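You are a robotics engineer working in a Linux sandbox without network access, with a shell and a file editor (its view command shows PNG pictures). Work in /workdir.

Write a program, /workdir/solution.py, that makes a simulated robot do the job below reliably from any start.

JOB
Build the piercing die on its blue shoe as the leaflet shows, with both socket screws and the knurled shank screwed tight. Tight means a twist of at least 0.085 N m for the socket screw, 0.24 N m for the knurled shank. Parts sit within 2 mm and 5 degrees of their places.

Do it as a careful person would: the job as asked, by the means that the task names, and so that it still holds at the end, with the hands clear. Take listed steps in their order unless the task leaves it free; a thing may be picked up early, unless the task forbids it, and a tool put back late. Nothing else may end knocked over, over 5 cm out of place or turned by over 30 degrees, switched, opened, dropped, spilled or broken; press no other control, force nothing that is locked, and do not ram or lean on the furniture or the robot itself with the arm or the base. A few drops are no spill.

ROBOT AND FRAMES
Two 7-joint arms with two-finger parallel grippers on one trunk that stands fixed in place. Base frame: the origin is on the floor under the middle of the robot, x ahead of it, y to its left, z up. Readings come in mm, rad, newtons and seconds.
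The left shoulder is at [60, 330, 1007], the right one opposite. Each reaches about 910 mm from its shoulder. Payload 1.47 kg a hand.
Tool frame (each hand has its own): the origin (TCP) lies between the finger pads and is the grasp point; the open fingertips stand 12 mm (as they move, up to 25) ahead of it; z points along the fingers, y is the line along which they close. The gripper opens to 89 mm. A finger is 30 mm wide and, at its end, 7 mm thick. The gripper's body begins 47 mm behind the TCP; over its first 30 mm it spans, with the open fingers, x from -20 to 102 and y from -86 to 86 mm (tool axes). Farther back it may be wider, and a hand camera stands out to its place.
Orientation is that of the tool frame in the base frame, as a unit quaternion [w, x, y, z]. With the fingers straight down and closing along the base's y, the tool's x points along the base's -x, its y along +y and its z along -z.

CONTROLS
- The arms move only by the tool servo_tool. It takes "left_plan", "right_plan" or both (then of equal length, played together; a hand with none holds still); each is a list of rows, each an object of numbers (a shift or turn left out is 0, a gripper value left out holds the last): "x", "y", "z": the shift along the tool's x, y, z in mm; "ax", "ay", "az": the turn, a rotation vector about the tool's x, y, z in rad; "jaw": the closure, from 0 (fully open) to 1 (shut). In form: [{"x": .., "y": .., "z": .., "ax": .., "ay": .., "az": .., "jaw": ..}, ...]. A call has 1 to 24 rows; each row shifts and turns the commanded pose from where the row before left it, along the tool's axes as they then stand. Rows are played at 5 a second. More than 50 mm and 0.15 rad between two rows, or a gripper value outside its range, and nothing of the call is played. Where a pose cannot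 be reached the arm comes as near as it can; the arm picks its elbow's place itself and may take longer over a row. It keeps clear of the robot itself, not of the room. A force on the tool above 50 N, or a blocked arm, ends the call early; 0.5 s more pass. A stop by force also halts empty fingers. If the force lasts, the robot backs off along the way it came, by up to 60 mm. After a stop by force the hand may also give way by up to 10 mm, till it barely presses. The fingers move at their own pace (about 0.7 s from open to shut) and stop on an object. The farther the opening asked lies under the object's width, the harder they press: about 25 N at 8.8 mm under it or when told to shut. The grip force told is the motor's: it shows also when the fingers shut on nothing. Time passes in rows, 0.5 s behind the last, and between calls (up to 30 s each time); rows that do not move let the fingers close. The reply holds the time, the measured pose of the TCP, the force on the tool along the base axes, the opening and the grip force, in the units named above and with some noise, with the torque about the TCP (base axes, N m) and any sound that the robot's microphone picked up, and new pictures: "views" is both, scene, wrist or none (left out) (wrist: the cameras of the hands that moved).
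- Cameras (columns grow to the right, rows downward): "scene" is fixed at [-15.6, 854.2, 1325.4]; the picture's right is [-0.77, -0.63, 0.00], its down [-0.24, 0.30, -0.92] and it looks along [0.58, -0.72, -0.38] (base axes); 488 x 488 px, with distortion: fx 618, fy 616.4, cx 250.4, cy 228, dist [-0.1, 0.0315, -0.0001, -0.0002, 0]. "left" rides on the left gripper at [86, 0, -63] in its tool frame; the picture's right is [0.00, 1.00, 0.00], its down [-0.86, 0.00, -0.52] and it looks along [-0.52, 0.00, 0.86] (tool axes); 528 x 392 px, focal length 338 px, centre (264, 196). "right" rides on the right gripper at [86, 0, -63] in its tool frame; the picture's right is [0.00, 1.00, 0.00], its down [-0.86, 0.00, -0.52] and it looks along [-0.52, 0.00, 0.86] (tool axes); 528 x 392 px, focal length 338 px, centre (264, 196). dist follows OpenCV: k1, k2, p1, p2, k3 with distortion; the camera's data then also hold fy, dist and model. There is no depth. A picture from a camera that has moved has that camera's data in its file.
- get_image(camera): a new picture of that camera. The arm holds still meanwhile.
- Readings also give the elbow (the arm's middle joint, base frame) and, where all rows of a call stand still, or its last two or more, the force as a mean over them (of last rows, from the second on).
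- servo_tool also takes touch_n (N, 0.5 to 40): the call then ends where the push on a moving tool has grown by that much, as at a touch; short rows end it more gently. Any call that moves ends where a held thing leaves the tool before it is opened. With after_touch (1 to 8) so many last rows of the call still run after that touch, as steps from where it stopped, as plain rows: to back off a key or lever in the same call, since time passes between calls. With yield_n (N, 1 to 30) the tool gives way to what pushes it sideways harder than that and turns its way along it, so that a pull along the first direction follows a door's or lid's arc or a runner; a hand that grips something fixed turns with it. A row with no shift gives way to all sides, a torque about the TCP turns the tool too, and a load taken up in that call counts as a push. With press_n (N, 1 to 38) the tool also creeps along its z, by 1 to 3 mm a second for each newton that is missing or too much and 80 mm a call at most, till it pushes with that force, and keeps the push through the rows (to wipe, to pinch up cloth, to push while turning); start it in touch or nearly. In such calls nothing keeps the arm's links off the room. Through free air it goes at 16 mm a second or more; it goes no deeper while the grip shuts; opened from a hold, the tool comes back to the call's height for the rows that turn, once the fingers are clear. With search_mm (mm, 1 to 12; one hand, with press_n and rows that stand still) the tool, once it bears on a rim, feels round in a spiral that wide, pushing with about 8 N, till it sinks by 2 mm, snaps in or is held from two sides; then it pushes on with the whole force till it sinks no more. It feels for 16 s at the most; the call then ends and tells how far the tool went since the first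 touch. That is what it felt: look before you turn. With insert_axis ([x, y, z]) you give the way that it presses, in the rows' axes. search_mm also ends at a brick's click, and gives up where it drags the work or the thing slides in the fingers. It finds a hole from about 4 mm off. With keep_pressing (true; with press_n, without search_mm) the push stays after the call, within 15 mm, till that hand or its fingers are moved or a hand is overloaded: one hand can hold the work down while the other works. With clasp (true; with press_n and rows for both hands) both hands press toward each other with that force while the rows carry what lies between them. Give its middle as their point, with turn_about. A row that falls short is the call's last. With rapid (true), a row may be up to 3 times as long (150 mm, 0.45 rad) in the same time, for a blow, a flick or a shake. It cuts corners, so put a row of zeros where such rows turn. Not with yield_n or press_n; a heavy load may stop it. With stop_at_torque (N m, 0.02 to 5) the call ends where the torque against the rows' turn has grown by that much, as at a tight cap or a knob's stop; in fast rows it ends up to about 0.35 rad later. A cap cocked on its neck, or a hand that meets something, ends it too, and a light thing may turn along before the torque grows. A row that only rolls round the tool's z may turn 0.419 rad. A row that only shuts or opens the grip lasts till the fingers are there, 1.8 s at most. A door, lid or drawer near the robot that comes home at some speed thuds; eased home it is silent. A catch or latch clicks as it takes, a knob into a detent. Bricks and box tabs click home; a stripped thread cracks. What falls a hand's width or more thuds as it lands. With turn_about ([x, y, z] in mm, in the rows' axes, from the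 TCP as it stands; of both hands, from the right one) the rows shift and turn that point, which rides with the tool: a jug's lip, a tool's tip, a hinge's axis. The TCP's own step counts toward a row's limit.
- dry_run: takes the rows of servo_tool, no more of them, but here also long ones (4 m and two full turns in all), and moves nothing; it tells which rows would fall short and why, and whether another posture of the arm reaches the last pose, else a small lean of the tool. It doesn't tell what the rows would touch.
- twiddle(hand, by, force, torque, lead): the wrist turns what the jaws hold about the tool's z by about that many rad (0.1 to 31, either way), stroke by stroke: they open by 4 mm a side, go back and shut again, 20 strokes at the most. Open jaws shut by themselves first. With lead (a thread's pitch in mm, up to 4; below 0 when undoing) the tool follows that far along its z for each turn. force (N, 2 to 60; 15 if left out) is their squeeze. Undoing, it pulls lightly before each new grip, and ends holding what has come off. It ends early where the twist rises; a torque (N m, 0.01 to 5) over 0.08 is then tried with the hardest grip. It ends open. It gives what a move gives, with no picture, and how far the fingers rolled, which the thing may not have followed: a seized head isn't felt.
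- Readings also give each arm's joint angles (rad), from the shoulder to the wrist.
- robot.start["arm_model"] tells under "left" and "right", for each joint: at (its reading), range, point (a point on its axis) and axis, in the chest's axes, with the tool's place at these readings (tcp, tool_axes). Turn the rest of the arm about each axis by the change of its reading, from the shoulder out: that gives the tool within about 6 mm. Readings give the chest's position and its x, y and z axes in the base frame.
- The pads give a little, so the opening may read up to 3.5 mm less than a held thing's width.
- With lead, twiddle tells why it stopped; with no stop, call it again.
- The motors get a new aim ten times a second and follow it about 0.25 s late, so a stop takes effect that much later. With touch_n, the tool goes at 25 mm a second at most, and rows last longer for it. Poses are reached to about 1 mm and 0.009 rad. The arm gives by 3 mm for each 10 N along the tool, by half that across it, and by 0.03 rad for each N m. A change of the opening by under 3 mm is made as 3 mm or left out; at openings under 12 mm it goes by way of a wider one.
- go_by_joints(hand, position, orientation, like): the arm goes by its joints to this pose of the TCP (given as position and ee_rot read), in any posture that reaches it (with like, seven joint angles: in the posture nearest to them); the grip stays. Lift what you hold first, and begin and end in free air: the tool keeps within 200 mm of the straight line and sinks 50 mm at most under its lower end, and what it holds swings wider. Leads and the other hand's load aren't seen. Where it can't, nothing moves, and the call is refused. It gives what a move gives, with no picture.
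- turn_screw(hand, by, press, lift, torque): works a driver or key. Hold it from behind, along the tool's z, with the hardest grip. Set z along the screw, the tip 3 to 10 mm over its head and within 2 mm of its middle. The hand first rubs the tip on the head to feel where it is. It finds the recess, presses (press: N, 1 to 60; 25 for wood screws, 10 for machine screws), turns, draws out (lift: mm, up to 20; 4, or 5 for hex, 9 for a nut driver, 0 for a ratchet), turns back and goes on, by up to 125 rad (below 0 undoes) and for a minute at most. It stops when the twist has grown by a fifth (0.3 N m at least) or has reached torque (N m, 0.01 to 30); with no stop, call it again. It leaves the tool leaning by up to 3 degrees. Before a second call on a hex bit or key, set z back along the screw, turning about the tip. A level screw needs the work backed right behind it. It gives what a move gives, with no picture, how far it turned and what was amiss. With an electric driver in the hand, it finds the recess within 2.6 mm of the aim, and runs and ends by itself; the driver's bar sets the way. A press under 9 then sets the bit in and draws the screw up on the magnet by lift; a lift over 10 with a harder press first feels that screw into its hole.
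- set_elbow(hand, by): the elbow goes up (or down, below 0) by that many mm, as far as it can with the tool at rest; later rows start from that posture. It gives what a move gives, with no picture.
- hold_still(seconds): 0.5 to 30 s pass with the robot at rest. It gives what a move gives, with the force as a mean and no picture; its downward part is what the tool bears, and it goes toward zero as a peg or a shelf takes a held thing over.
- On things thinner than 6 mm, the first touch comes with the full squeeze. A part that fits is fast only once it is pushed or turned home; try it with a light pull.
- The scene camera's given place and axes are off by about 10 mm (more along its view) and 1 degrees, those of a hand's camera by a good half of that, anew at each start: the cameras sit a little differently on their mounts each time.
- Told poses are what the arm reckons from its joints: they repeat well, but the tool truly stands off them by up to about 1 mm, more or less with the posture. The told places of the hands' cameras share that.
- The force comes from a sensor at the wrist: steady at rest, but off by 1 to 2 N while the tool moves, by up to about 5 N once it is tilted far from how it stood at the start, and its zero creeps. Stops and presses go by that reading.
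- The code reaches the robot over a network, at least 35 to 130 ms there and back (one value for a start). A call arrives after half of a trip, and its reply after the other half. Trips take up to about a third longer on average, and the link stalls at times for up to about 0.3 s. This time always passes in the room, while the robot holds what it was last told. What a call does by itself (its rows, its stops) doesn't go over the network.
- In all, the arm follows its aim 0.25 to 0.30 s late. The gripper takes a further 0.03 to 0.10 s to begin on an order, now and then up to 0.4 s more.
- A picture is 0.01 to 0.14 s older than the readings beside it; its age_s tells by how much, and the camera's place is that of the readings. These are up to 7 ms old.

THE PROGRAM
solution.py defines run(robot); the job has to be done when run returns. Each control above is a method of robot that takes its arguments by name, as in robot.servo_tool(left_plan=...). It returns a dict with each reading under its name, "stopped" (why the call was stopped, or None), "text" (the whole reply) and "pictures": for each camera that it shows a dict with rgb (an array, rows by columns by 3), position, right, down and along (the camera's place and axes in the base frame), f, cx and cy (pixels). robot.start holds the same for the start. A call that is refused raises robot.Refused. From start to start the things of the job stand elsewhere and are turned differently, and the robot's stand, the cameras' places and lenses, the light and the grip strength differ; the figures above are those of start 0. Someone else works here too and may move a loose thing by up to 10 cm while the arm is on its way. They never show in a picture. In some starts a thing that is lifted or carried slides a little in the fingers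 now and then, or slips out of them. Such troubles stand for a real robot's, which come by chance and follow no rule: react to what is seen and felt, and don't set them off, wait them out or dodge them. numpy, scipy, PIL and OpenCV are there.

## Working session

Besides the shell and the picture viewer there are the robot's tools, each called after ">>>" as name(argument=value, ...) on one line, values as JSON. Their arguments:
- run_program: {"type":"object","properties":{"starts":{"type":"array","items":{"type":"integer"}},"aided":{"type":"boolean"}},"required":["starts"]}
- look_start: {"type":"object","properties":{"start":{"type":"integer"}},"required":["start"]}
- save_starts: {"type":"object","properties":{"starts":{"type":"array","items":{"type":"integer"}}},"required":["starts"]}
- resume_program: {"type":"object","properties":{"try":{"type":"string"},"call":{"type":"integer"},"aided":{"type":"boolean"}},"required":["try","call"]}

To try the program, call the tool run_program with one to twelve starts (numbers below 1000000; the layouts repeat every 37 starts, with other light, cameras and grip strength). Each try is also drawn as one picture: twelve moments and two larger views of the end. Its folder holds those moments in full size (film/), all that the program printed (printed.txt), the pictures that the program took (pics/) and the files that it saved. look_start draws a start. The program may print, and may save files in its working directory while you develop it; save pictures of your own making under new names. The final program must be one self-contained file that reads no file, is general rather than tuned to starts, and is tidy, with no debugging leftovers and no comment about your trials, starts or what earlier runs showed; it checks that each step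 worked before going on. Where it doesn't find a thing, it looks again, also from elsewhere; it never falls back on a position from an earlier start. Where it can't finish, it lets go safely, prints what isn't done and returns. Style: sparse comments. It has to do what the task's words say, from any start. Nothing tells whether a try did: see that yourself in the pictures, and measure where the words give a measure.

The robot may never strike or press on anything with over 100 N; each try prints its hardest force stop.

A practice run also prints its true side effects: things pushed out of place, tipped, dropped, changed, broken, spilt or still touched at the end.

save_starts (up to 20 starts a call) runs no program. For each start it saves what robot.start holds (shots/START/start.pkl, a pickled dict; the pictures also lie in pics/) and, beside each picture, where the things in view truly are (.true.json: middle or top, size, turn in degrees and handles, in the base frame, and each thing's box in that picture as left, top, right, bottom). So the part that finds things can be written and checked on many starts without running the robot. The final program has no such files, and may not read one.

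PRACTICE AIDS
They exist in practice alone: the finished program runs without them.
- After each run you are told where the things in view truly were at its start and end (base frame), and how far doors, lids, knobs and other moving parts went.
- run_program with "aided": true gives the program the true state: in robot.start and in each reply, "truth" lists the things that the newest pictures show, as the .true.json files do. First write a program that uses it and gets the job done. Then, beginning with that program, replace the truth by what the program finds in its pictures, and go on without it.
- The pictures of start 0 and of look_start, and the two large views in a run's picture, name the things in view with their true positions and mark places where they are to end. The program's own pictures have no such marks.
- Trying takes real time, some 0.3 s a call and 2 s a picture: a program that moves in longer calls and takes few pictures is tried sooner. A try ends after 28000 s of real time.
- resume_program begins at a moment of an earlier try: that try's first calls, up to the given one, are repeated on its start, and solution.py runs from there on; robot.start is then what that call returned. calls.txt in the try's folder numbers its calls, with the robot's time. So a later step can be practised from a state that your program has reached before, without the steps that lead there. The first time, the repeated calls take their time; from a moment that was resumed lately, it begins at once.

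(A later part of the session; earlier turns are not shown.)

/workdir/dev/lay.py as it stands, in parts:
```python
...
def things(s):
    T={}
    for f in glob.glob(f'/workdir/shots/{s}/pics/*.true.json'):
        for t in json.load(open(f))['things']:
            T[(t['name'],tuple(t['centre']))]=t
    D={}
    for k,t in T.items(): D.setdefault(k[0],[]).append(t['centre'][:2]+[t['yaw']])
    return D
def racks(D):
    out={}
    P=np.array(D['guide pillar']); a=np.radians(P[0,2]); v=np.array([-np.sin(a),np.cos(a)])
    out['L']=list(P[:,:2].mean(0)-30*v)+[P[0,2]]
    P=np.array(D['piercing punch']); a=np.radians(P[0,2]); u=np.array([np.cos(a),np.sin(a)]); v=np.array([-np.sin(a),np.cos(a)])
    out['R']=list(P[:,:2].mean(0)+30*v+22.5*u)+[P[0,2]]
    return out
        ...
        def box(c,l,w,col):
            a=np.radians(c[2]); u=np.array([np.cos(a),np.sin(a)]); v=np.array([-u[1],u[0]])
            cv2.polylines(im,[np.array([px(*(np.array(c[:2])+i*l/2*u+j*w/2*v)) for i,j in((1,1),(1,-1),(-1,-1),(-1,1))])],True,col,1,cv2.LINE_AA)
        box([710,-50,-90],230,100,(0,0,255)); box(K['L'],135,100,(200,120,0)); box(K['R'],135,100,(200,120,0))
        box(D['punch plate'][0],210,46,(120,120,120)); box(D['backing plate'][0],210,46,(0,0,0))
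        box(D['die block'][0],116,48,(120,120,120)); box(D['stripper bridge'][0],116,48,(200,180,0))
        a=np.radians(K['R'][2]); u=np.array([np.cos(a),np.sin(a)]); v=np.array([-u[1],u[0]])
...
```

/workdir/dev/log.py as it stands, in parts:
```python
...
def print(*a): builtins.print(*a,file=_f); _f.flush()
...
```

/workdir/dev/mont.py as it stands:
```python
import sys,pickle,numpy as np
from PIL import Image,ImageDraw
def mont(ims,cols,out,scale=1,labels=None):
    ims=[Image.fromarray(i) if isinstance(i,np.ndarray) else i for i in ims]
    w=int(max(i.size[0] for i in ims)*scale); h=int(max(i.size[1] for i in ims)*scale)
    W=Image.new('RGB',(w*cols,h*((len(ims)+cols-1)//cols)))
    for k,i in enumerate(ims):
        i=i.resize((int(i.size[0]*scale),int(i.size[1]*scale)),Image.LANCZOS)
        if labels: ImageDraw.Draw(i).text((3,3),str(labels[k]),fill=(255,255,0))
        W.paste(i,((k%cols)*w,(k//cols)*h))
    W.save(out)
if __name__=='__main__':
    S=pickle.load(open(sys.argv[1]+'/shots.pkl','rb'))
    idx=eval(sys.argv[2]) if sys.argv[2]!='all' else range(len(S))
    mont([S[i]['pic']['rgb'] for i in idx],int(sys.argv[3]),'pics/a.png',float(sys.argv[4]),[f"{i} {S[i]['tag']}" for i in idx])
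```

View /workdir/pics/a.png

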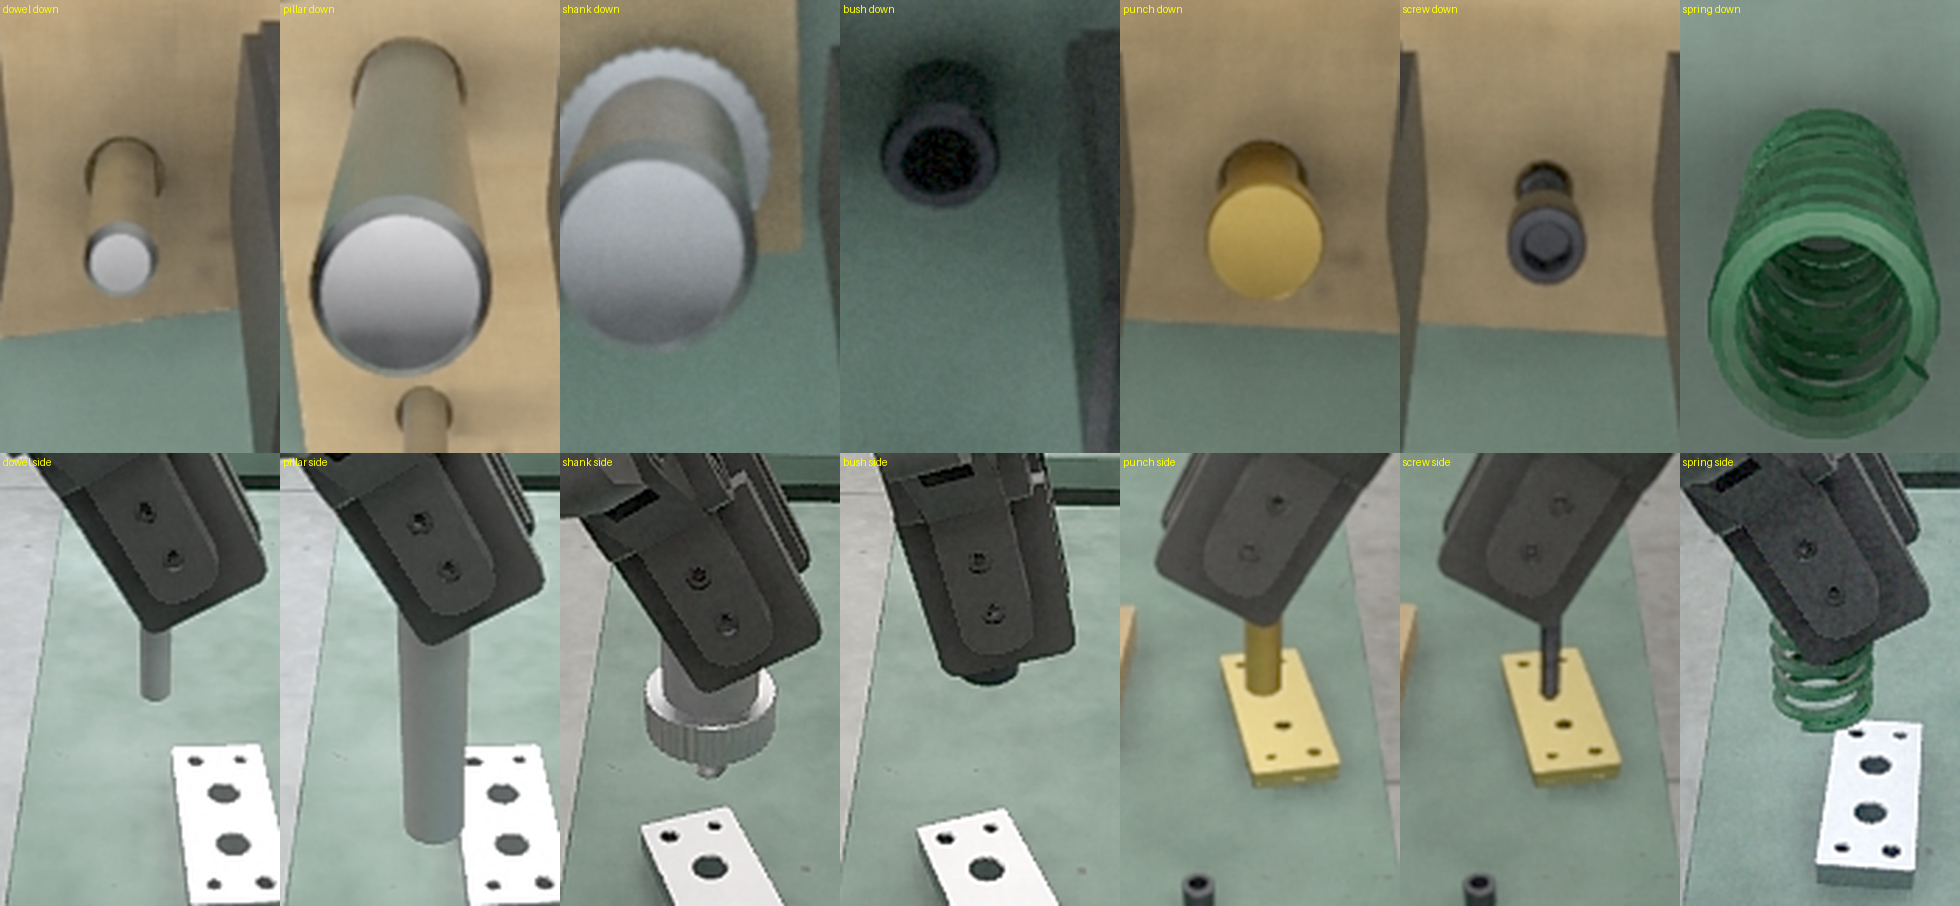

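```bash
mkdir -p /workdir/dev/src; cd /workdir/dev/src; cat > 10_geom.py <<'E'
"""Builds the piercing die. Lengths are in mm, angles in rad unless a name says degrees."""
import math

import cv2
import numpy as np
from scipy.spatial.transform import Rotation

UP = np.array([0.0, 0.0, 1.0])


class Trouble(Exception):
    """A step did not work out."""


def rot(vector):
    return Rotation.from_rotvec(vector).as_matrix()


def rotvec(matrix):
    return Rotation.from_matrix(matrix).as_rotvec()


def spin(degrees):
    return rot([0, 0, math.radians(degrees)])


def pointing(heading, tilt):
    """Fingers tilted from straight down toward the heading (degrees), the camera on that side."""
    return spin(heading) @ np.diag([1.0, -1.0, -1.0]) @ rot([0, math.radians(tilt), 0])


def bearing(vector):
    return math.degrees(math.atan2(vector[1], vector[0]))


def wrap(degrees, period=360):
    return (degrees + period / 2) % period - period / 2


def unit(vector):
    return vector / (np.linalg.norm(vector, axis=-1, keepdims=True) + 1e-12)


def circle(x, y, z, radius, step=1.2):
    a = np.linspace(0, 2 * np.pi, max(16, int(2 * np.pi * radius / step)), endpoint=False)
    return np.stack([x + radius * np.cos(a), y + radius * np.sin(a), z + 0 * a,
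                     -np.sin(a), np.cos(a), 0 * a], 1)


def segment(a, b, step=3.0):
    a, b = np.array(a, float), np.array(b, float)
    t = np.linspace(0, 1, max(3, int(np.linalg.norm(b - a) / step)))[:, None]
    return np.hstack([a + (b - a) * t, np.tile(unit(b - a), (len(t), 1))])


def rectangle(length, width, z, cut, step=3.0):
    a, b = length / 2, width / 2
    return np.vstack([segment([cut - a, s * b, z], [a - cut, s * b, z], step) for s in (-1, 1)]
                     + [segment([s * a, cut - b, z], [s * a, b - cut, z], step) for s in (-1, 1)])


class Shape:
    """Tubes (radius, z0, z1), slabs (length, width, z0, z1) and rims (x, y, z, radius).

    Edges are rows of a point and its tangent; the origin is the middle of the underside.
    """

    def __init__(self, tubes=(), slabs=(), rims=()):
        self.tubes, self.slabs, self.rims = list(tubes), list(slabs), list(rims)
        self.height = max(s[-1] for s in self.tubes + self.slabs)
        self.radius = max([t[0] for t in self.tubes] + [math.hypot(*s[:2]) / 2 for s in self.slabs])
        cloud = []
        for radius, z0, z1 in self.tubes:
            cloud += [circle(0, 0, z, radius, 6)[:, :3] for z in np.linspace(z0, z1, int((z1 - z0) / 8) + 2)]
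        for length, width, z0, z1 in self.slabs:
            x, y = np.meshgrid(np.linspace(-length / 2, length / 2, int(length / 7) + 2),
                               np.linspace(-width / 2, width / 2, int(width / 7) + 2))
            cloud += [np.stack([x.ravel(), y.ravel(), np.full(x.size, z1)], 1),
                      rectangle(length, width, (z0 + z1) / 2, 0, 6)[:, :3],
                      rectangle(length, width, z0, 0, 6)[:, :3]]
        self.cloud = np.vstack(cloud)

    def contains(self, points, grow):
        x, y, z = np.moveaxis(points, -1, 0)
        hit = np.zeros(x.shape, bool)
        for radius, z0, z1 in self.tubes:
            hit |= (np.hypot(x, y) < max(radius + grow, 0.75 * radius)) & (z > z0 - grow) & (z < z1 + grow)
        for length, width, z0, z1 in self.slabs:
            hit |= (abs(x) < length / 2 + grow) & (abs(y) < width / 2 + grow) & (z > z0 - grow) & (z < z1 + grow)
        return hit

    def top_edges(self):
        edges = [circle(*rim) for rim in self.rims if rim[2] > self.height - 2]
        edges += [rectangle(s[0], s[1], s[3], 6, 1.5) for s in self.slabs if s[3] == self.height]
        return np.vstack(edges)

    def edges(self, eye):
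        edges = [circle(*rim) for rim in self.rims]
        for radius, z0, z1 in self.tubes:
            far = math.hypot(eye[0], eye[1])
            if far > 1.3 * radius and z1 - z0 > 8:
                for side in (-1, 1):
                    a = math.atan2(eye[1], eye[0]) + side * math.acos(radius / far)
                    x, y = radius * math.cos(a), radius * math.sin(a)
                    edges.append(segment([x, y, z0 + 2], [x, y, z1 - 2]))
        for length, width, z0, z1 in self.slabs:
            low = rectangle(length, width, z0, 7, 6)
            outward = np.where(abs(low[:, 3:4]) > 0.5, [0, 1, 0], [1, 0, 0]) * np.sign(low[:, :3])
            edges += [rectangle(length, width, z1, 7), low[(unit(eye - low[:, :3]) * outward).sum(1) > 0.15]]
        return np.vstack(edges)


def mirrored(z, *holes):
    return [(s * x, s * y, z, radius) for x, y, radius in holes for s in (-1, 1)]


def round_rims(*rims):
    return [(0, 0, z, radius) for radius, z in rims]


SHAPES = {
    "shoe": Shape(slabs=[(230, 100, 0, 22)],
                  rims=mirrored(21, (85, 0, 9.12), (19, 0, 5.45), (46, 12, 4.08), (46, -12, 2.87))),
    "rack": Shape(slabs=[(135, 100, 0, 22)]),
    "die block": Shape(slabs=[(116, 48, 0, 15)], rims=mirrored(14.2, (19, 0, 8.2), (46, 12, 4.2), (46, -12, 3.0))),
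    "stripper": Shape(slabs=[(116, 48, 0, 12)], rims=mirrored(11.2, (19, 0, 5.3), (46, 12, 4.2), (46, -12, 3.0))),
    "punch plate": Shape(slabs=[(210, 46, 0, 10)], rims=mirrored(9.5, (85, 0, 9.5), (19, 0, 7.5)) + [(0, 0, 9.5, 4.2)]),
    "backing plate": Shape(slabs=[(210, 46, 0, 8)], rims=mirrored(7.5, (85, 0, 9.5)) + [(0, 0, 7.5, 5.0)]),
    "dowel": Shape([(4, 0, 45)], rims=round_rims((3.3, 45), (4, 44), (4, 1))),
    "pillar": Shape([(9, 0, 100)], rims=round_rims((8, 100), (9, 98.5), (9, 1))),
    "bush": Shape([(8, 0, 15)], rims=round_rims((7.7, 15), (5.3, 15), (8, 0.5))),
    "spring": Shape([(13.2, 0, 50)], rims=round_rims((13.1, 49), (10.2, 49.5))),
    "screw": Shape([(2.5, 0, 30), (5, 30, 38)], rims=round_rims((4.8, 38), (3, 38), (2.5, 0.5))),
    "punch": Shape([(5, 0, 33), (7, 33, 38)], rims=round_rims((6.9, 38), (5, 0.5))),
    "shank": Shape([(4, 0, 15), (16.5, 15, 28), (12.5, 28, 64)], rims=round_rims((11.3, 64), (12.5, 62.5), (16.2, 28))),
    "key": Shape([(2.5, 0, 96)], [(58, 16, 96, 112)]),
    "tube": Shape([(6, 0, 30)], rims=round_rims((6, 30), (3.6, 30))),
}


class Part:
    """A thing of the job and where it is believed to be."""

    def __init__(self, kind, p, R=np.eye(3)):
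        self.kind, self.shape = kind, SHAPES[kind]
        self.p, self.R = np.array(p, float), np.array(R)
        self.score = 0.0

    def at(self, *local):
        return self.p + self.R @ np.array(local, float)

    def moved(self, p=None, R=None):
        return Part(self.kind, self.p if p is None else p, self.R if R is None else R)

    @property
    def top(self):
        return self.at(0, 0, self.shape.height)

    @property
    def middle(self):
        return self.at(0, 0, self.shape.height / 2)

    @property
    def yaw(self):
        return bearing(self.R[:, 0])

    @property
    def lean(self):
        return math.degrees(math.acos(min(1.0, max(-1.0, self.R[2, 2]))))

    def cloud(self):
        return self.shape.cloud @ self.R.T + self.p

    def contains(self, points, grow=0.0):
        return self.shape.contains((points - self.p) @ self.R, grow)


def fingertip(width):
    """How far the fingertips stand ahead of the TCP."""
    return 25 - 13.3 * (max(width, 0) / 89) ** 2.6


def hand_boxes(width):
    """Centres and half sizes of boxes round the hand, in the tool frame; fingers come first."""
    tip, half = fingertip(width), width / 2
    boxes = []
    for x, y0, y1, z0, z1 in ((15.3, half, half + 7.5, tip - 42, tip),
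                              (9, half + 7, half + 14, tip - 45, tip - 8),
                              (13, max(half - 10, 0), half + 24, tip - 58, tip - 42),
                              (10, 20, max(half + 44, 54), tip - 100, tip - 56)):
        boxes += [(-x, x, y0, y1, z0, z1), (-x, x, -y1, -y0, z0, z1)]
    boxes += [(-20, 20, -51, 51, -77, -47), (-28, 28, -51, 51, -100, -77), (-37, 37, -47, 47, -150, -100),
              (-58, -30, -19, 19, -128, -82), (72, 114, -24, 24, -106, -58), (30, 80, -8, 8, -128, -85),
              (-44, 44, -44, 44, -290, -150)]
    boxes = np.array(boxes, float)
    return (boxes[:, 1::2] + boxes[:, ::2]) / 2, (boxes[:, 1::2] - boxes[:, ::2]) / 2


CORNERS = np.array([[x, y, z] for x in (-1, 1) for y in (-1, 1) for z in (-1, 1)], float)
E
cat > 20_vision.py <<'E'


# ---------------------------------------------------------------- vision

MOUNT_P = np.array([86.2, 0.0, -63.3])
MOUNT_R = rot(rotvec(np.array([[0, 1, 0], [-0.8558, 0, -0.5173], [-0.5173, 0, 0.8558]]).T))


class View:
    """A hand camera's picture. `mount` is the camera's offset and turn on its mount, shared with the arm."""

    def __init__(self, picture, tcp, width, mount):
        self.rgb = np.asarray(picture["rgb"], np.uint8)
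        self.focal = picture["f"]
        self.centre = np.array([picture["cx"], picture["cy"]]) - 0.5
        axes = np.stack([picture["right"], picture["down"], picture["along"]], 1)
        self.tool_R = rot(rotvec(axes)) @ MOUNT_R.T
        self.tcp, self.width, self.mount = np.array(tcp, float), width, mount
        self.image = cv2.GaussianBlur(16 * np.sqrt(self.rgb.astype(np.float32) + 6), (0, 0), 0.6)

    def camera(self):
        return (self.tcp + self.tool_R @ (MOUNT_P + self.mount[:3]),
                self.tool_R @ MOUNT_R @ rot(self.mount[3:]))

    def project(self, points):
        eye, axes = self.camera()
        d = (points - eye) @ axes
        return d[..., :2] / np.maximum(d[..., 2:], 1.0) * self.focal + self.centre

    def ground(self, pixels, z):
        eye, axes = self.camera()
        pixels = np.asarray(pixels, float)
        d = np.concatenate([(pixels - self.centre) / self.focal, np.ones(pixels.shape[:-1] + (1,))], -1) @ axes.T
        return eye + d * ((z - eye[2]) / np.minimum(d[..., 2:], -0.05))

    def paint(self, mask, points):
        hull = cv2.convexHull(np.round(np.clip(self.project(points), -3000, 3000)).astype(np.int32))
        cv2.fillConvexPoly(mask, hull, 1)

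    def blocked(self, grow=3, parts=()):
        """Pixels on the fingers, on the given parts or at the picture's border."""
        mask = np.zeros(self.rgb.shape[:2], np.uint8)
        centres, halves = hand_boxes(self.width)
        for centre, half in zip(centres[:6], halves[:6]):
            self.paint(mask, (centre + CORNERS * half) @ self.tool_R.T + self.tcp)
        for part in parts:
            self.paint(mask, part.cloud())
        mask[[0, -1]] = mask[:, [0, -1]] = 1
        return cv2.dilate(mask, np.ones((2 * grow + 1, 2 * grow + 1), np.uint8)) > 0

    def lookup(self, array, points):
        pixels = np.round(self.project(points)).astype(int)
        return array[np.clip(pixels[..., 1], 0, array.shape[0] - 1), np.clip(pixels[..., 0], 0, array.shape[1] - 1)]

    def sees(self, points, part=None, others=(), grow=3):
        """Which points are hidden neither by the fingers, nor by their own part, nor by the others."""
        seen = ~self.lookup(self.blocked(grow), points)
        eye = self.camera()[0]
        rays = points[:, None] + unit(eye - points)[:, None] * np.arange(1.5, 110, 2.0)[:, None]
        low, high = rays.min((0, 1)), rays.max((0, 1))
        if part is not None:
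            seen &= ~part.contains(rays, -1.3).any(1)
        for other in others:
            cloud = other.cloud()
            if (cloud.max(0) > low).all() and (cloud.min(0) < high).all():
                seen &= ~other.contains(rays, -0.3 if other.shape.slabs else 1.0).any(1)
        return seen

    def edge_offsets(self, pixels, normals, reach):
        """Offset along each normal to the strongest edge within reach, and that edge's strength."""
        t = np.arange(-reach - 1, reach + 1.01, 0.5)
        grid = pixels[:, None] + normals[:, None] * t[:, None]
        along = (normals[:, ::-1] * [1, -1])[:, None]
        profile = sum(cv2.remap(self.image, (grid + k * along).astype(np.float32), None, cv2.INTER_LINEAR,
                                borderMode=cv2.BORDER_REPLICATE) for k in (-0.7, 0, 0.7)) / 3
        slope = np.linalg.norm(profile[:, 2:] - profile[:, :-2], axis=2)
        t = t[2:-2]
        peak = (slope[:, 1:-1] >= slope[:, :-2]) & (slope[:, 1:-1] >= slope[:, 2:])
        k = np.argmax(slope[:, 1:-1] * peak * np.exp(-0.5 * (t / reach) ** 2), 1)
        i = np.arange(len(pixels))
        a, b, c = slope[i, k], slope[i, k + 1], slope[i, k + 2]
        return t[k] + np.clip(0.25 * (a - c) / np.minimum(a - 2 * b + c, -1e-6), -0.5, 0.5), b * peak[i, k]


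def align(edges_at, views, sigma, reaches):
    """Finds the parameters at which the edges, one array for each view, lie on the pictures' edges.

    Returns them with the share of the edge points that found a match.
    """
    sigma = np.array(sigma, float)
    free = np.flatnonzero(sigma)
    x = np.zeros(len(sigma))

    def pixels_at(x):
        return np.vstack([view.project(edges[:, :3]) for view, edges in zip(views, edges_at(x))])

    for reach in reaches:
        normals, targets, weights = [], [], []
        for view, edges in zip(views, edges_at(x)):
            pixels = view.project(edges[:, :3])
            normal = unit(view.project(edges[:, :3] + 0.1 * edges[:, 3:]) - pixels)[:, ::-1] * [1, -1]
            offset, strength = view.edge_offsets(pixels, normal, reach)
            normals.append(normal)
            targets.append(pixels + normal * offset[:, None])
            weights.append(np.clip((strength - 2.5) / 6, 0, 1))
        normals, targets, weights = np.vstack(normals), np.vstack(targets), np.concatenate(weights)

        def miss(x):
            return ((pixels_at(x) - targets) * normals).sum(1)

        r = miss(x)
        J = np.stack([(miss(x + np.eye(len(x))[i] * sigma * 1e-3) - r) / 1e-3 for i in free], 1)
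        step = np.zeros(len(free))
        for scale in (0.7, 0.45, 0.3, 0.3):
            w = weights / (1 + ((r + J @ step) / (scale * reach)) ** 2) ** 2
            step = -np.linalg.solve(J.T @ (J * w[:, None]) + np.eye(len(free)), J.T @ (w * r) + x[free] / sigma[free])
        x[free] += step * sigma[free]
    return x, float(np.mean(weights * (abs(miss(x)) < 0.9)))


def visible_edges(part, view, others=(), grow=3):
    edges = part.shape.edges(part.R.T @ (view.camera()[0] - part.p))
    return edges[view.sees(edges[:, :3] @ part.R.T + part.p, part, others, grow)]


def placed(edges, p, R):
    return np.hstack([edges[:, :3] @ R.T + p, edges[:, 3:] @ R.T])


def fit(part, views, sigma, reaches=(4, 2.5, 1.5, 1.5), others=(), axes=np.eye(3), pivot=None):
    """A copy of the part, shifted along and turned about the axes (as far as sigma allows) to suit the views."""
    seen = [(view, visible_edges(part, view, others)) for view in views]
    seen = [(view, edges) for view, edges in seen if len(edges) >= 10]
    if not seen:
        return part.moved()
    pivot = part.top if pivot is None else pivot

    def pose(x):
        turn = rot(axes @ x[3:])
        return pivot + axes @ x[:3] + turn @ (part.p - pivot), turn @ part.R

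    def edges_at(x):
        p, R = pose(x)
        return [placed(edges, p, R) for _, edges in seen]

    x, score = align(edges_at, [view for view, _ in seen], sigma, reaches)
    result = part.moved(*pose(x))
    result.score = score * min(1.0, sum(len(edges) for _, edges in seen) / 30)
    return result


def finger_edges(width):
    half = width / 2
    edges = []
    for s in (-1, 1):
        edges += [segment([15, s * (half + 7.7), -6.3], [15, s * (half + 7.7), 8.7], 1),
                  segment([15, s * (half + 3), 10.7], [15, s * (half + 6), 10.7], 0.5),
                  segment([11, s * half, 11.15], [-10, s * half, 11.15], 1.4),
                  segment([-14.3, s * half, 7.15], [-14.3, s * half, -3.85], 1.1)]
    return np.vstack(edges)


def calibrate(shoe, views, mount):
    """Fits the camera's mount and the shoe's pose together, from several views with open fingers."""
    outline = rectangle(230, 100, 22, 10, 5)
    for rough, reaches in ((True, (25, 16, 10, 6, 4)), (False, (3, 2, 2)), (None, (6, 4, 3, 2, 2))):
        start = mount.copy()
        if rough:
            seen = [outline[view.sees(outline[:, :3] @ shoe.R.T + shoe.p, grow=22)] for view in views]
        else:
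            seen = [visible_edges(shoe, view, grow=5) for view in views]
        seen = [(view, edges) for view, edges in zip(views, seen) if len(edges) > 10]
        fingers = [(view, placed(finger_edges(view.width), view.tcp, view.tool_R)) for view in views if rough is None]

        def edges_at(x):
            mount[:] = start + x[4:]
            p, R = shoe.p + x[:3], rot([0, 0, x[3]]) @ shoe.R
            return [placed(edges, p, R) for _, edges in seen] + [edges for _, edges in fingers]

        x, score = align(edges_at, [view for view, _ in seen + fingers],
                         [20, 20, 20, 0.1, 6, 6, 6, 0.02, 0.02, 0.02], reaches)
        mount[:] = start + x[4:]
        shoe = shoe.moved(shoe.p + x[:3], rot([0, 0, x[3]]) @ shoe.R)
    shoe.score = score
    return shoe


def edge_map(views, z, low, size, cell):
    """Edge directions (doubled angles, as complex numbers) in the plane at height z."""
    x, y = np.meshgrid(low[0] + np.arange(size[0] * cell) + 0.5 - cell / 2,
                       low[1] + np.arange(size[1] * cell) + 0.5 - cell / 2, indexing="ij")
    points = np.stack([x, y, np.full(x.shape, z)], -1)
    total, count = np.zeros(x.shape + (2,), np.float32), np.zeros(x.shape, np.float32)
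    for view in views:
        pixels = view.project(points).astype(np.float32)
        flat = cv2.GaussianBlur(cv2.remap(view.image, pixels, None, cv2.INTER_LINEAR), (0, 0), 0.6)
        gx, gy = np.gradient(flat, axis=(0, 1))
        tensor = np.stack([(gx * gx - gy * gy).sum(2), 2 * (gx * gy).sum(2)], -1)
        valid = cv2.remap((~view.blocked(6)).astype(np.uint8), pixels, None, cv2.INTER_NEAREST)
        total += tensor * (valid / (np.linalg.norm(tensor, axis=2) + 30))[..., None]
        count += valid
    field = cv2.resize(total / np.maximum(count, 1)[..., None], (size[1], size[0]), interpolation=cv2.INTER_AREA)
    return field[..., 0] + 1j * field[..., 1]


def scan(kind, views, z, count=4):
    """The most likely poses of a part that stands upright with its underside at height z."""
    shape = SHAPES[kind]
    cell = 2 if shape.slabs else 1
    corners = np.vstack([view.ground([[0, 0], [528, 0], [0, 392], [528, 392]], z) for view in views])[:, :2]
    low = np.maximum(corners.min(0), [380, -750]) - shape.radius
    high = np.minimum(corners.max(0), [1020, 750]) + shape.radius
    size = [cv2.getOptimalDFTSize(int(s / cell) + 1) for s in high - low]
    spectrum = np.fft.fft2(edge_map(views, z + shape.height, low, size, cell))
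    best, best_yaw = np.full(size, -1.0), np.zeros(size)
    edges = shape.top_edges()
    for yaw in np.arange(-180, 0, 2.0 if shape.radius > 90 else 3.0) if shape.slabs else [0.0]:
        turned = placed(edges, 0, spin(yaw))
        template = np.zeros(size, complex)
        index = np.round(turned[:, :2] / cell).astype(int)
        np.add.at(template, (index[:, 0], index[:, 1]), -(turned[:, 3] + 1j * turned[:, 4]) ** 2 / len(edges))
        score = np.fft.ifft2(spectrum * np.conj(np.fft.fft2(template))).real
        best_yaw[score > best] = yaw
        best = np.maximum(best, score)
    found = []
    for _ in range(count):
        i, j = np.unravel_index(best.argmax(), size)
        part = Part(kind, [low[0] + i * cell, low[1] + j * cell, z], spin(best_yaw[i, j]))
        part.score = best[i, j]
        found.append(part)
        cv2.circle(best, (int(j), int(i)), int(min(shape.radius * 1.5, 40) / cell), -1, -1)
    return found


def colour(part, views, others=()):
    """Median colour (logarithms) of a part's top face."""
    shape = part.shape
    if shape.slabs:
        length, width = shape.slabs[-1][:2]
        local = rectangle(length - 10, width - 10, shape.height, 0)[:, :3]
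    else:
        local = circle(0, 0, shape.height, 0.8 * shape.tubes[-1][0])[:, :3]
    points = local @ part.R.T + part.p
    samples = np.vstack([view.lookup(view.rgb, points)[view.sees(points, None, others)] for view in views])
    return np.log(np.median(samples, 0) + 4.0) if len(samples) > 4 else None
E
cd ..; cat > core.py <<'E'
import glob,pickle,sys,os
_d=os.path.dirname(os.path.abspath(__file__))
for _f in sorted(glob.glob(_d+'/src/*.py')): exec(compile(open(_f).read(),_f,'exec'))
from mont import mont
np.set_printoptions(precision=2,suppress=True,linewidth=170)
def draw(view,parts,scale=3,box=None,gamma=0.7,others=()):
    im=cv2.resize((255*(view.rgb/255)**gamma).astype('u1'),None,fx=scale,fy=scale,interpolation=cv2.INTER_CUBIC)
    for part in parts:
        e=visible_edges(part,view,[o for o in others if o is not part])
        for q in view.project(e[:,:3]@part.R.T+part.p):
            cv2.circle(im,tuple(np.round(((q+0.5)*scale-0.5)*4).astype(int)),4,(255,0,0),-1,cv2.LINE_AA,2)
    if box is not None:
        c=np.clip(view.project(box[0]),[box[1],box[2]],[528-box[1],392-box[2]]).astype(int)
        im=im[(c[1]-box[2])*scale:(c[1]+box[2])*scale,(c[0]-box[1])*scale:(c[0]+box[1])*scale]
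    return im
E
cat > t8.py <<'E'
from core import *
from lay import things,racks
import time
out={}
for s in (0,1,2,3,4,5,6,7,8,9,11,21):
    S=pickle.load(open(f'../runs/006_start{s}/shots.pkl','rb'))
    M={h:np.zeros(6) for h in('left','right')}
    V=[(x['hand'],x['tag'],View(x['pic'],x['last'][x['hand']+'_position'],x['last'][x['hand']+'_width'],M[x['hand']])) for x in S]
    t0=time.time()
    for h in M:
        sv=[v for hh,t,v in V if hh==h and t=='cal' and abs(v.tcp[1])<100]
        c=scan('shoe',sv[:1],740,2)
        sh=calibrate(c[0],sv,M[h])
        print(s,h[0],'scan',c[0].p[:2],c[0].yaw,round(c[0].score,2),round(c[1].score,2),'cal',sh.p,round(sh.yaw,2),round(sh.score,2),M[h][:3],np.degrees(M[h][3:]),round(time.time()-t0,1))
    out[s]=M
pickle.dump(out,open('mounts.pkl','wb'))
E
python3 t8.py
```

```text
0 l scan [715.04 -48.28] -89.99999999999999 0.45 0.28 cal [710.19 -49.7  739.47] -89.85 0.93 [-6.2   1.95  5.55] [-0.46  0.05 -0.26] 0.7
0 r scan [712.03 -52.59] -89.99999999999999 0.74 0.33 cal [709.9  -49.69 739.43] -90.03 0.92 [-2.66 -1.53  2.63] [-0.11 -0.4  -0.02] 1.3
1 l scan [706.27 -49.92] -89.99999999999999 0.45 0.23 cal [709.16 -48.47 739.24] -89.56 0.91 [ 6.25 -0.85 -4.19] [-0.13 -0.57 -0.46] 0.6
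1 r scan [715.09 -54.1 ] -89.99999999999999 0.82 0.35 cal [709.62 -49.12 739.68] -89.73 0.96 [-2.   -6.6   0.53] [-0.37 -0.02 -0.11] 1.3
2 l scan [706.77 -54.11] -89.99999999999999 0.71 0.31 cal [709.91 -49.96 739.73] -90.19 0.98 [ 0.3  -2.98 -1.67] [ 0.21 -0.66  0.21] 0.6
2 r scan [710.57 -46.49] -89.99999999999999 0.49 0.26 cal [709.21 -50.3  738.74] -90.01 0.99 [ 0.4   5.31 -5.73] [-0.03 -0.48 -0.06] 1.3
3 l scan [706.18 -58.77] -89.99999999999999 0.54 0.26 cal [710.21 -49.74 739.44] -89.93 0.9 [-3.4  -9.69  4.62] [-0.05  0.24  0.25] 0.6
3 r scan [713.19 -50.37] -89.99999999999999 0.32 0.22 cal [710.18 -49.02 738.89] -89.9 0.86 [ 5.12 -2.28 -7.58] [-0.24  0.19 -0.43] 1.3
4 l scan [704.18 -52.39] -89.99999999999999 0.27 0.18 cal [710.33 -48.93 740.  ] -89.92 0.87 [10.84 -3.13 -9.1 ] [-0.22 -0.28  0.14] 0.6
4 r scan [705.18 -42.17] -89.99999999999999 0.71 0.32 cal [709.87 -49.65 738.96] -89.89 0.95 [-2.33  5.97  1.53] [ 0.45  0.74 -0.72] 1.3
5 l scan [712.85 -53.87] -89.99999999999999 0.8 0.34 cal [709.97 -50.43 739.46] -89.79 0.82 [-5.08 -4.53 -2.21] [ 0.39  0.42 -0.26] 0.6
5 r scan [709.38 -49.61] -89.99999999999999 0.74 0.34 cal [709.39 -50.58 738.44] -90.04 0.97 [-3.1  -1.57  3.08] [ 0.14  0.67 -0.14] 1.3
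6 l scan [711.56 -44.15] -89.99999999999999 0.36 0.21 cal [709.82 -49.31 738.02] -89.58 0.85 [ 5.64  2.56 -4.5 ] [-0.46 -0.27 -0.37] 0.6
6 r scan [708.24 -54.05] -89.99999999999999 0.33 0.21 cal [711.07 -49.2  739.09] -89.85 0.89 [-6.2  -4.6  10.71] [ 0.78 -0.38  0.36] 1.3
7 l scan [713.82 -50.94] -89.99999999999999 0.55 0.26 cal [710.22 -49.21 739.44] -89.95 0.92 [ 0.52  2.14 -4.95] [-0.31 -0.77  0.21] 0.8
7 r scan [712.35 -54.44] -89.99999999999999 0.69 0.32 cal [709.67 -50.12 739.41] -90.16 0.94 [-2.82 -5.11 -0.67] [ 0.21  0.   -0.31] 1.4
8 l scan [716.49 -50.51] -89.99999999999999 0.45 0.22 cal [709.56 -50.86 739.27] -90.2 0.95 [ 1.43  2.06 -5.8 ] [-0.85  0.12  0.05] 0.7
8 r scan [712.62 -46.28] -89.99999999999999 0.47 0.24 cal [709.64 -49.05 739.02] -89.86 0.95 [-8.22  1.24  5.16] [ 0.02 -0.12  0.46] 1.3
9 l scan [706.4  -47.67] -89.99999999999999 0.37 0.2 cal [709.46 -49.82 738.82] -89.87 0.95 [-3.15  2.14  9.01] [ 0.24 -0.48 -0.08] 0.7
9 r scan [707.33 -53.7 ] -89.99999999999999 0.71 0.33 cal [709.79 -49.36 739.52] -89.98 0.97 [ 6.12 -0.85  2.82] [-0.72 -0.24  0.32] 1.4
11 l scan [714.   -46.55] -89.99999999999999 0.27 0.19 cal [709.73 -48.81 739.43] -89.77 0.86 [  1.38  -6.32 -15.09] [ 0.52  0.23 -0.67] 0.8
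11 r scan [714.95 -49.64] -89.99999999999999 0.34 0.2 cal [710.02 -48.67 739.49] -89.83 0.96 [ 3.42 -5.79 -8.91] [-0.37  0.35  0.29] 1.7
21 l scan [713.59 -49.65] -89.99999999999999 0.73 0.33 cal [710.4  -49.79 739.53] -89.93 0.89 [-4.08  0.66  1.01] [-0.17  0.07 -0.54] 0.8
21 r scan [707.53 -52.04] -89.99999999999999 0.75 0.36 cal [709.27 -50.13 739.18] -90.31 0.9 [3.34 0.11 0.49] [-0.27 -0.17  0.17] 1.5
```

```bash
cd /workdir/dev; cat > t9.py <<'E'
from core import *
from lay import things,racks
import time
MM=pickle.load(open('mounts.pkl','rb'))
NAME={'die block':'die block','stripper':'stripper bridge','punch plate':'punch plate','backing plate':'backing plate','bush':'die bush','spring':'die spring'}
res={}
for s in MM:
    S=pickle.load(open(f'../runs/006_start{s}/shots.pkl','rb')); M=MM[s]
    V=[View(x['pic'],x['last'][x['hand']+'_position'],x['last'][x['hand']+'_width'],M[x['hand']]) for x in S if x['tag'] in('survey','far')]
    D=things(s); K=racks(D)
    ref=np.log(np.median(np.vstack([v.rgb[~v.blocked(5)][::7] for v in V]),0)+4)
    t0=time.time()
    for kind,z in(('rack',739.4),('die block',739.4),('stripper',739.4),('punch plate',752.4),('backing plate',752.4),('bush',739.4),('spring',739.4)):
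        T=np.array(list(K.values()) if kind=='rack' else D[NAME[kind]])
        for c in scan(kind,V,z,6):
            f=fit(c,V,[3,3,0,0,0,0.05 if c.shape.slabs else 0])
            d=np.hypot(*(T[:,:2]-f.p[:2]).T); k=d.argmin()
            col=colour(f,V)
            res.setdefault(kind,[]).append((s,d[k]<4,c.score,f.score,*(f.p[:2]-T[k,:2] if d[k]<4 else f.p[:2]),wrap(f.yaw-T[k,2],180),*((col-ref) if col is not None else [9]*3)))
    print(s,round(time.time()-t0,1),ref)
for k,r in res.items():
    r=np.array(r); g=r[r[:,1]>0]; b=r[r[:,1]==0]
    print(k,len(g)); print(' good min',g[:,2:].min(0),'\n      max',g[:,2:].max(0),'\n     mean',g[:,2:].mean(0))
    b=b[np.argsort(-b[:,2]-b[:,3])][:5]; print(b)
E
python3 t9.py
```

```text
0 8.0 [4.56 4.78 4.63]
1 8.9 [4.58 4.8  4.63]
2 9.0 [4.38 4.63 4.55]
3 8.2 [4.56 4.79 4.62]
4 9.3 [4.29 4.56 4.48]
5 10.5 [4.45 4.68 4.52]
6 7.6 [4.42 4.63 4.5 ]
7 7.6 [4.33 4.56 4.39]
8 7.1 [4.42 4.66 4.49]
9 8.7 [4.29 4.54 4.39]
11 8.4 [4.37 4.65 4.56]
21 8.4 [4.71 4.88 4.72]
rack 24
 good min [ 0.64  0.78 -1.64 -1.15 -0.44  0.38  0.04 -0.24] 
      max [0.85 0.99 2.51 1.52 0.56 0.8  0.34 0.07] 
     mean [ 0.76  0.9  -0.08  0.22  0.01  0.6   0.17 -0.09]
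[[  3.     0.     0.71   0.84 710.43  -2.71 -11.94   0.03   0.01   0.34]
 [  0.     0.     0.71   0.76 710.37  -2.36  -8.05   0.05   0.07   0.4 ]
 [  8.     0.     0.7    0.76 709.47 -96.62   0.04  -0.01  -0.     0.33]
 [ 21.     0.     0.69   0.76 710.27  -2.15 -14.15  -0.12  -0.08   0.24]
 [  8.     0.     0.7    0.75 709.47  -2.9  -19.05  -0.08  -0.02   0.33]]
die block 12
 good min [ 0.76  0.84 -2.24 -1.43 -0.49  0.33  0.14  0.29] 
      max [0.92 1.   0.93 0.85 0.86 0.85 0.63 0.79] 
     mean [ 0.86  0.96 -0.13  0.03  0.16  0.54  0.32  0.48]
[[   3.      0.      0.71    0.68  566.53 -270.47  -25.01    0.68    0.34   -0.17]
 [   8.      0.      0.74    0.64  578.73 -234.92   34.65    0.7     0.32   -0.21]
 [  21.      0.      0.74    0.64  571.16 -304.96   -0.98    0.78    0.45   -0.06]
 [   7.      0.      0.67    0.7   579.54 -295.88  -47.54    0.58    0.29   -0.12]
 [   1.      0.      0.69    0.66  567.51 -250.91   37.66    0.55    0.25   -0.22]]
stripper 12
 good min [ 0.71  0.77 -1.82 -0.55 -0.52  0.51  0.15 -0.4 ] 
      max [ 0.91  1.    2.79  1.87  0.22  0.78  0.45 -0.06] 
     mean [ 0.85  0.93 -0.22  0.49 -0.05  0.65  0.31 -0.19]
[[  3.     0.     0.77   0.84 552.51 157.78  25.43   0.58   0.36   0.5 ]
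 [ 21.     0.     0.77   0.81 562.79 147.68   1.26   0.36   0.19   0.32]
 [  9.     0.     0.77   0.76 567.25 170.34 -14.68   0.57   0.35   0.51]
 [  6.     0.     0.77   0.75 571.96 175.28  -8.74   0.39   0.21   0.35]
 [  0.     0.     0.78   0.72 598.2  186.12  -7.29   0.85   0.64   0.8 ]]
punch plate 12
 good min [ 0.75  0.64 -1.22 -1.24 -0.67  0.39  0.18  0.32] 
      max [0.87 0.92 0.97 1.65 0.4  0.77 0.54 0.68] 
     mean [ 0.8   0.79 -0.11  0.21 -0.08  0.57  0.36  0.5 ]
[[   3.      0.      0.6     0.6   857.25 -196.2     0.84   -0.41   -0.61   -0.4 ]
 [   7.      0.      0.53    0.6   859.42 -209.06   19.76   -0.69   -0.83   -0.5 ]
 [   1.      0.      0.56    0.53  876.99 -154.85    0.83   -0.67   -0.83   -0.54]
 [   0.      0.      0.52    0.57  828.64 -160.31    6.46   -0.44   -0.62   -0.39]
 [  11.      0.      0.49    0.56  819.61 -222.5     6.27   -0.46   -0.65   -0.42]]
backing plate 12
 good min [ 0.53  0.62 -2.14 -0.75 -0.61 -0.69 -0.83 -0.6 ] 
      max [ 0.72  0.86  1.82  1.45  0.53 -0.23 -0.43 -0.22] 
     mean [ 0.62  0.78 -0.44  0.54  0.05 -0.48 -0.66 -0.43]
[[ 11.     0.     0.89   0.84 849.24  96.68  -5.52   0.63   0.39   0.52]
 [  1.     0.     0.79   0.83 841.11  80.02  -1.04   0.4    0.18   0.32]
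 [  5.     0.     0.88   0.75 872.11 102.96  13.15   0.66   0.41   0.55]
 [  6.     0.     0.84   0.77 882.36  83.51  14.3    0.39   0.22   0.35]
 [  0.     0.     0.87   0.71 879.01  71.38  -6.89   0.63   0.42   0.57]]
bush 19
 good min [  0.69   0.64  -1.67  -1.52 -82.    -0.59  -0.68  -0.51] 
      max [ 0.81  0.93  1.8   1.4  83.   -0.32 -0.46 -0.29] 
     mean [ 0.77  0.76 -0.33  0.13 -4.63 -0.43 -0.57 -0.41]
[[  21.      0.      0.73    0.76  632.83 -125.49   74.     -0.24   -0.36   -0.24]
 [   4.      0.      0.87    0.55  617.26  165.61  -69.     -0.58   -0.71   -0.59]
 [   4.      0.      0.85    0.56  618.7   127.72  -69.     -0.65   -0.76   -0.65]
 [   9.      0.      0.79    0.6   881.1   111.73   77.      0.32    0.11    0.26]
 [   2.      0.      0.78    0.57  592.32  169.37   60.     -1.25   -1.27   -1.19]]
spring 20
 good min [  0.56   0.67  -1.51  -1.57 -82.    -0.64  -0.18  -0.46] 
      max [ 0.8   0.89  1.61  1.12 86.   -0.3   0.1  -0.2 ] 
     mean [ 0.72  0.81 -0.23  0.08  1.8  -0.49 -0.07 -0.34]
[[  9.     0.     0.64   0.56 677.51 169.11 -61.     0.72   0.5    0.66]
 [  6.     0.     0.34   0.79 554.55  -8.87  56.    -0.58  -0.13  -0.43]
 [  1.     0.     0.59   0.48 658.99 122.69 -90.     0.65   0.43   0.59]
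 [  3.     0.     0.63   0.44 676.49 154.74  80.     0.99   0.77   0.94]
 [  5.     0.     0.58   0.46 669.96 174.69 -78.     0.56   0.31   0.45]]
```

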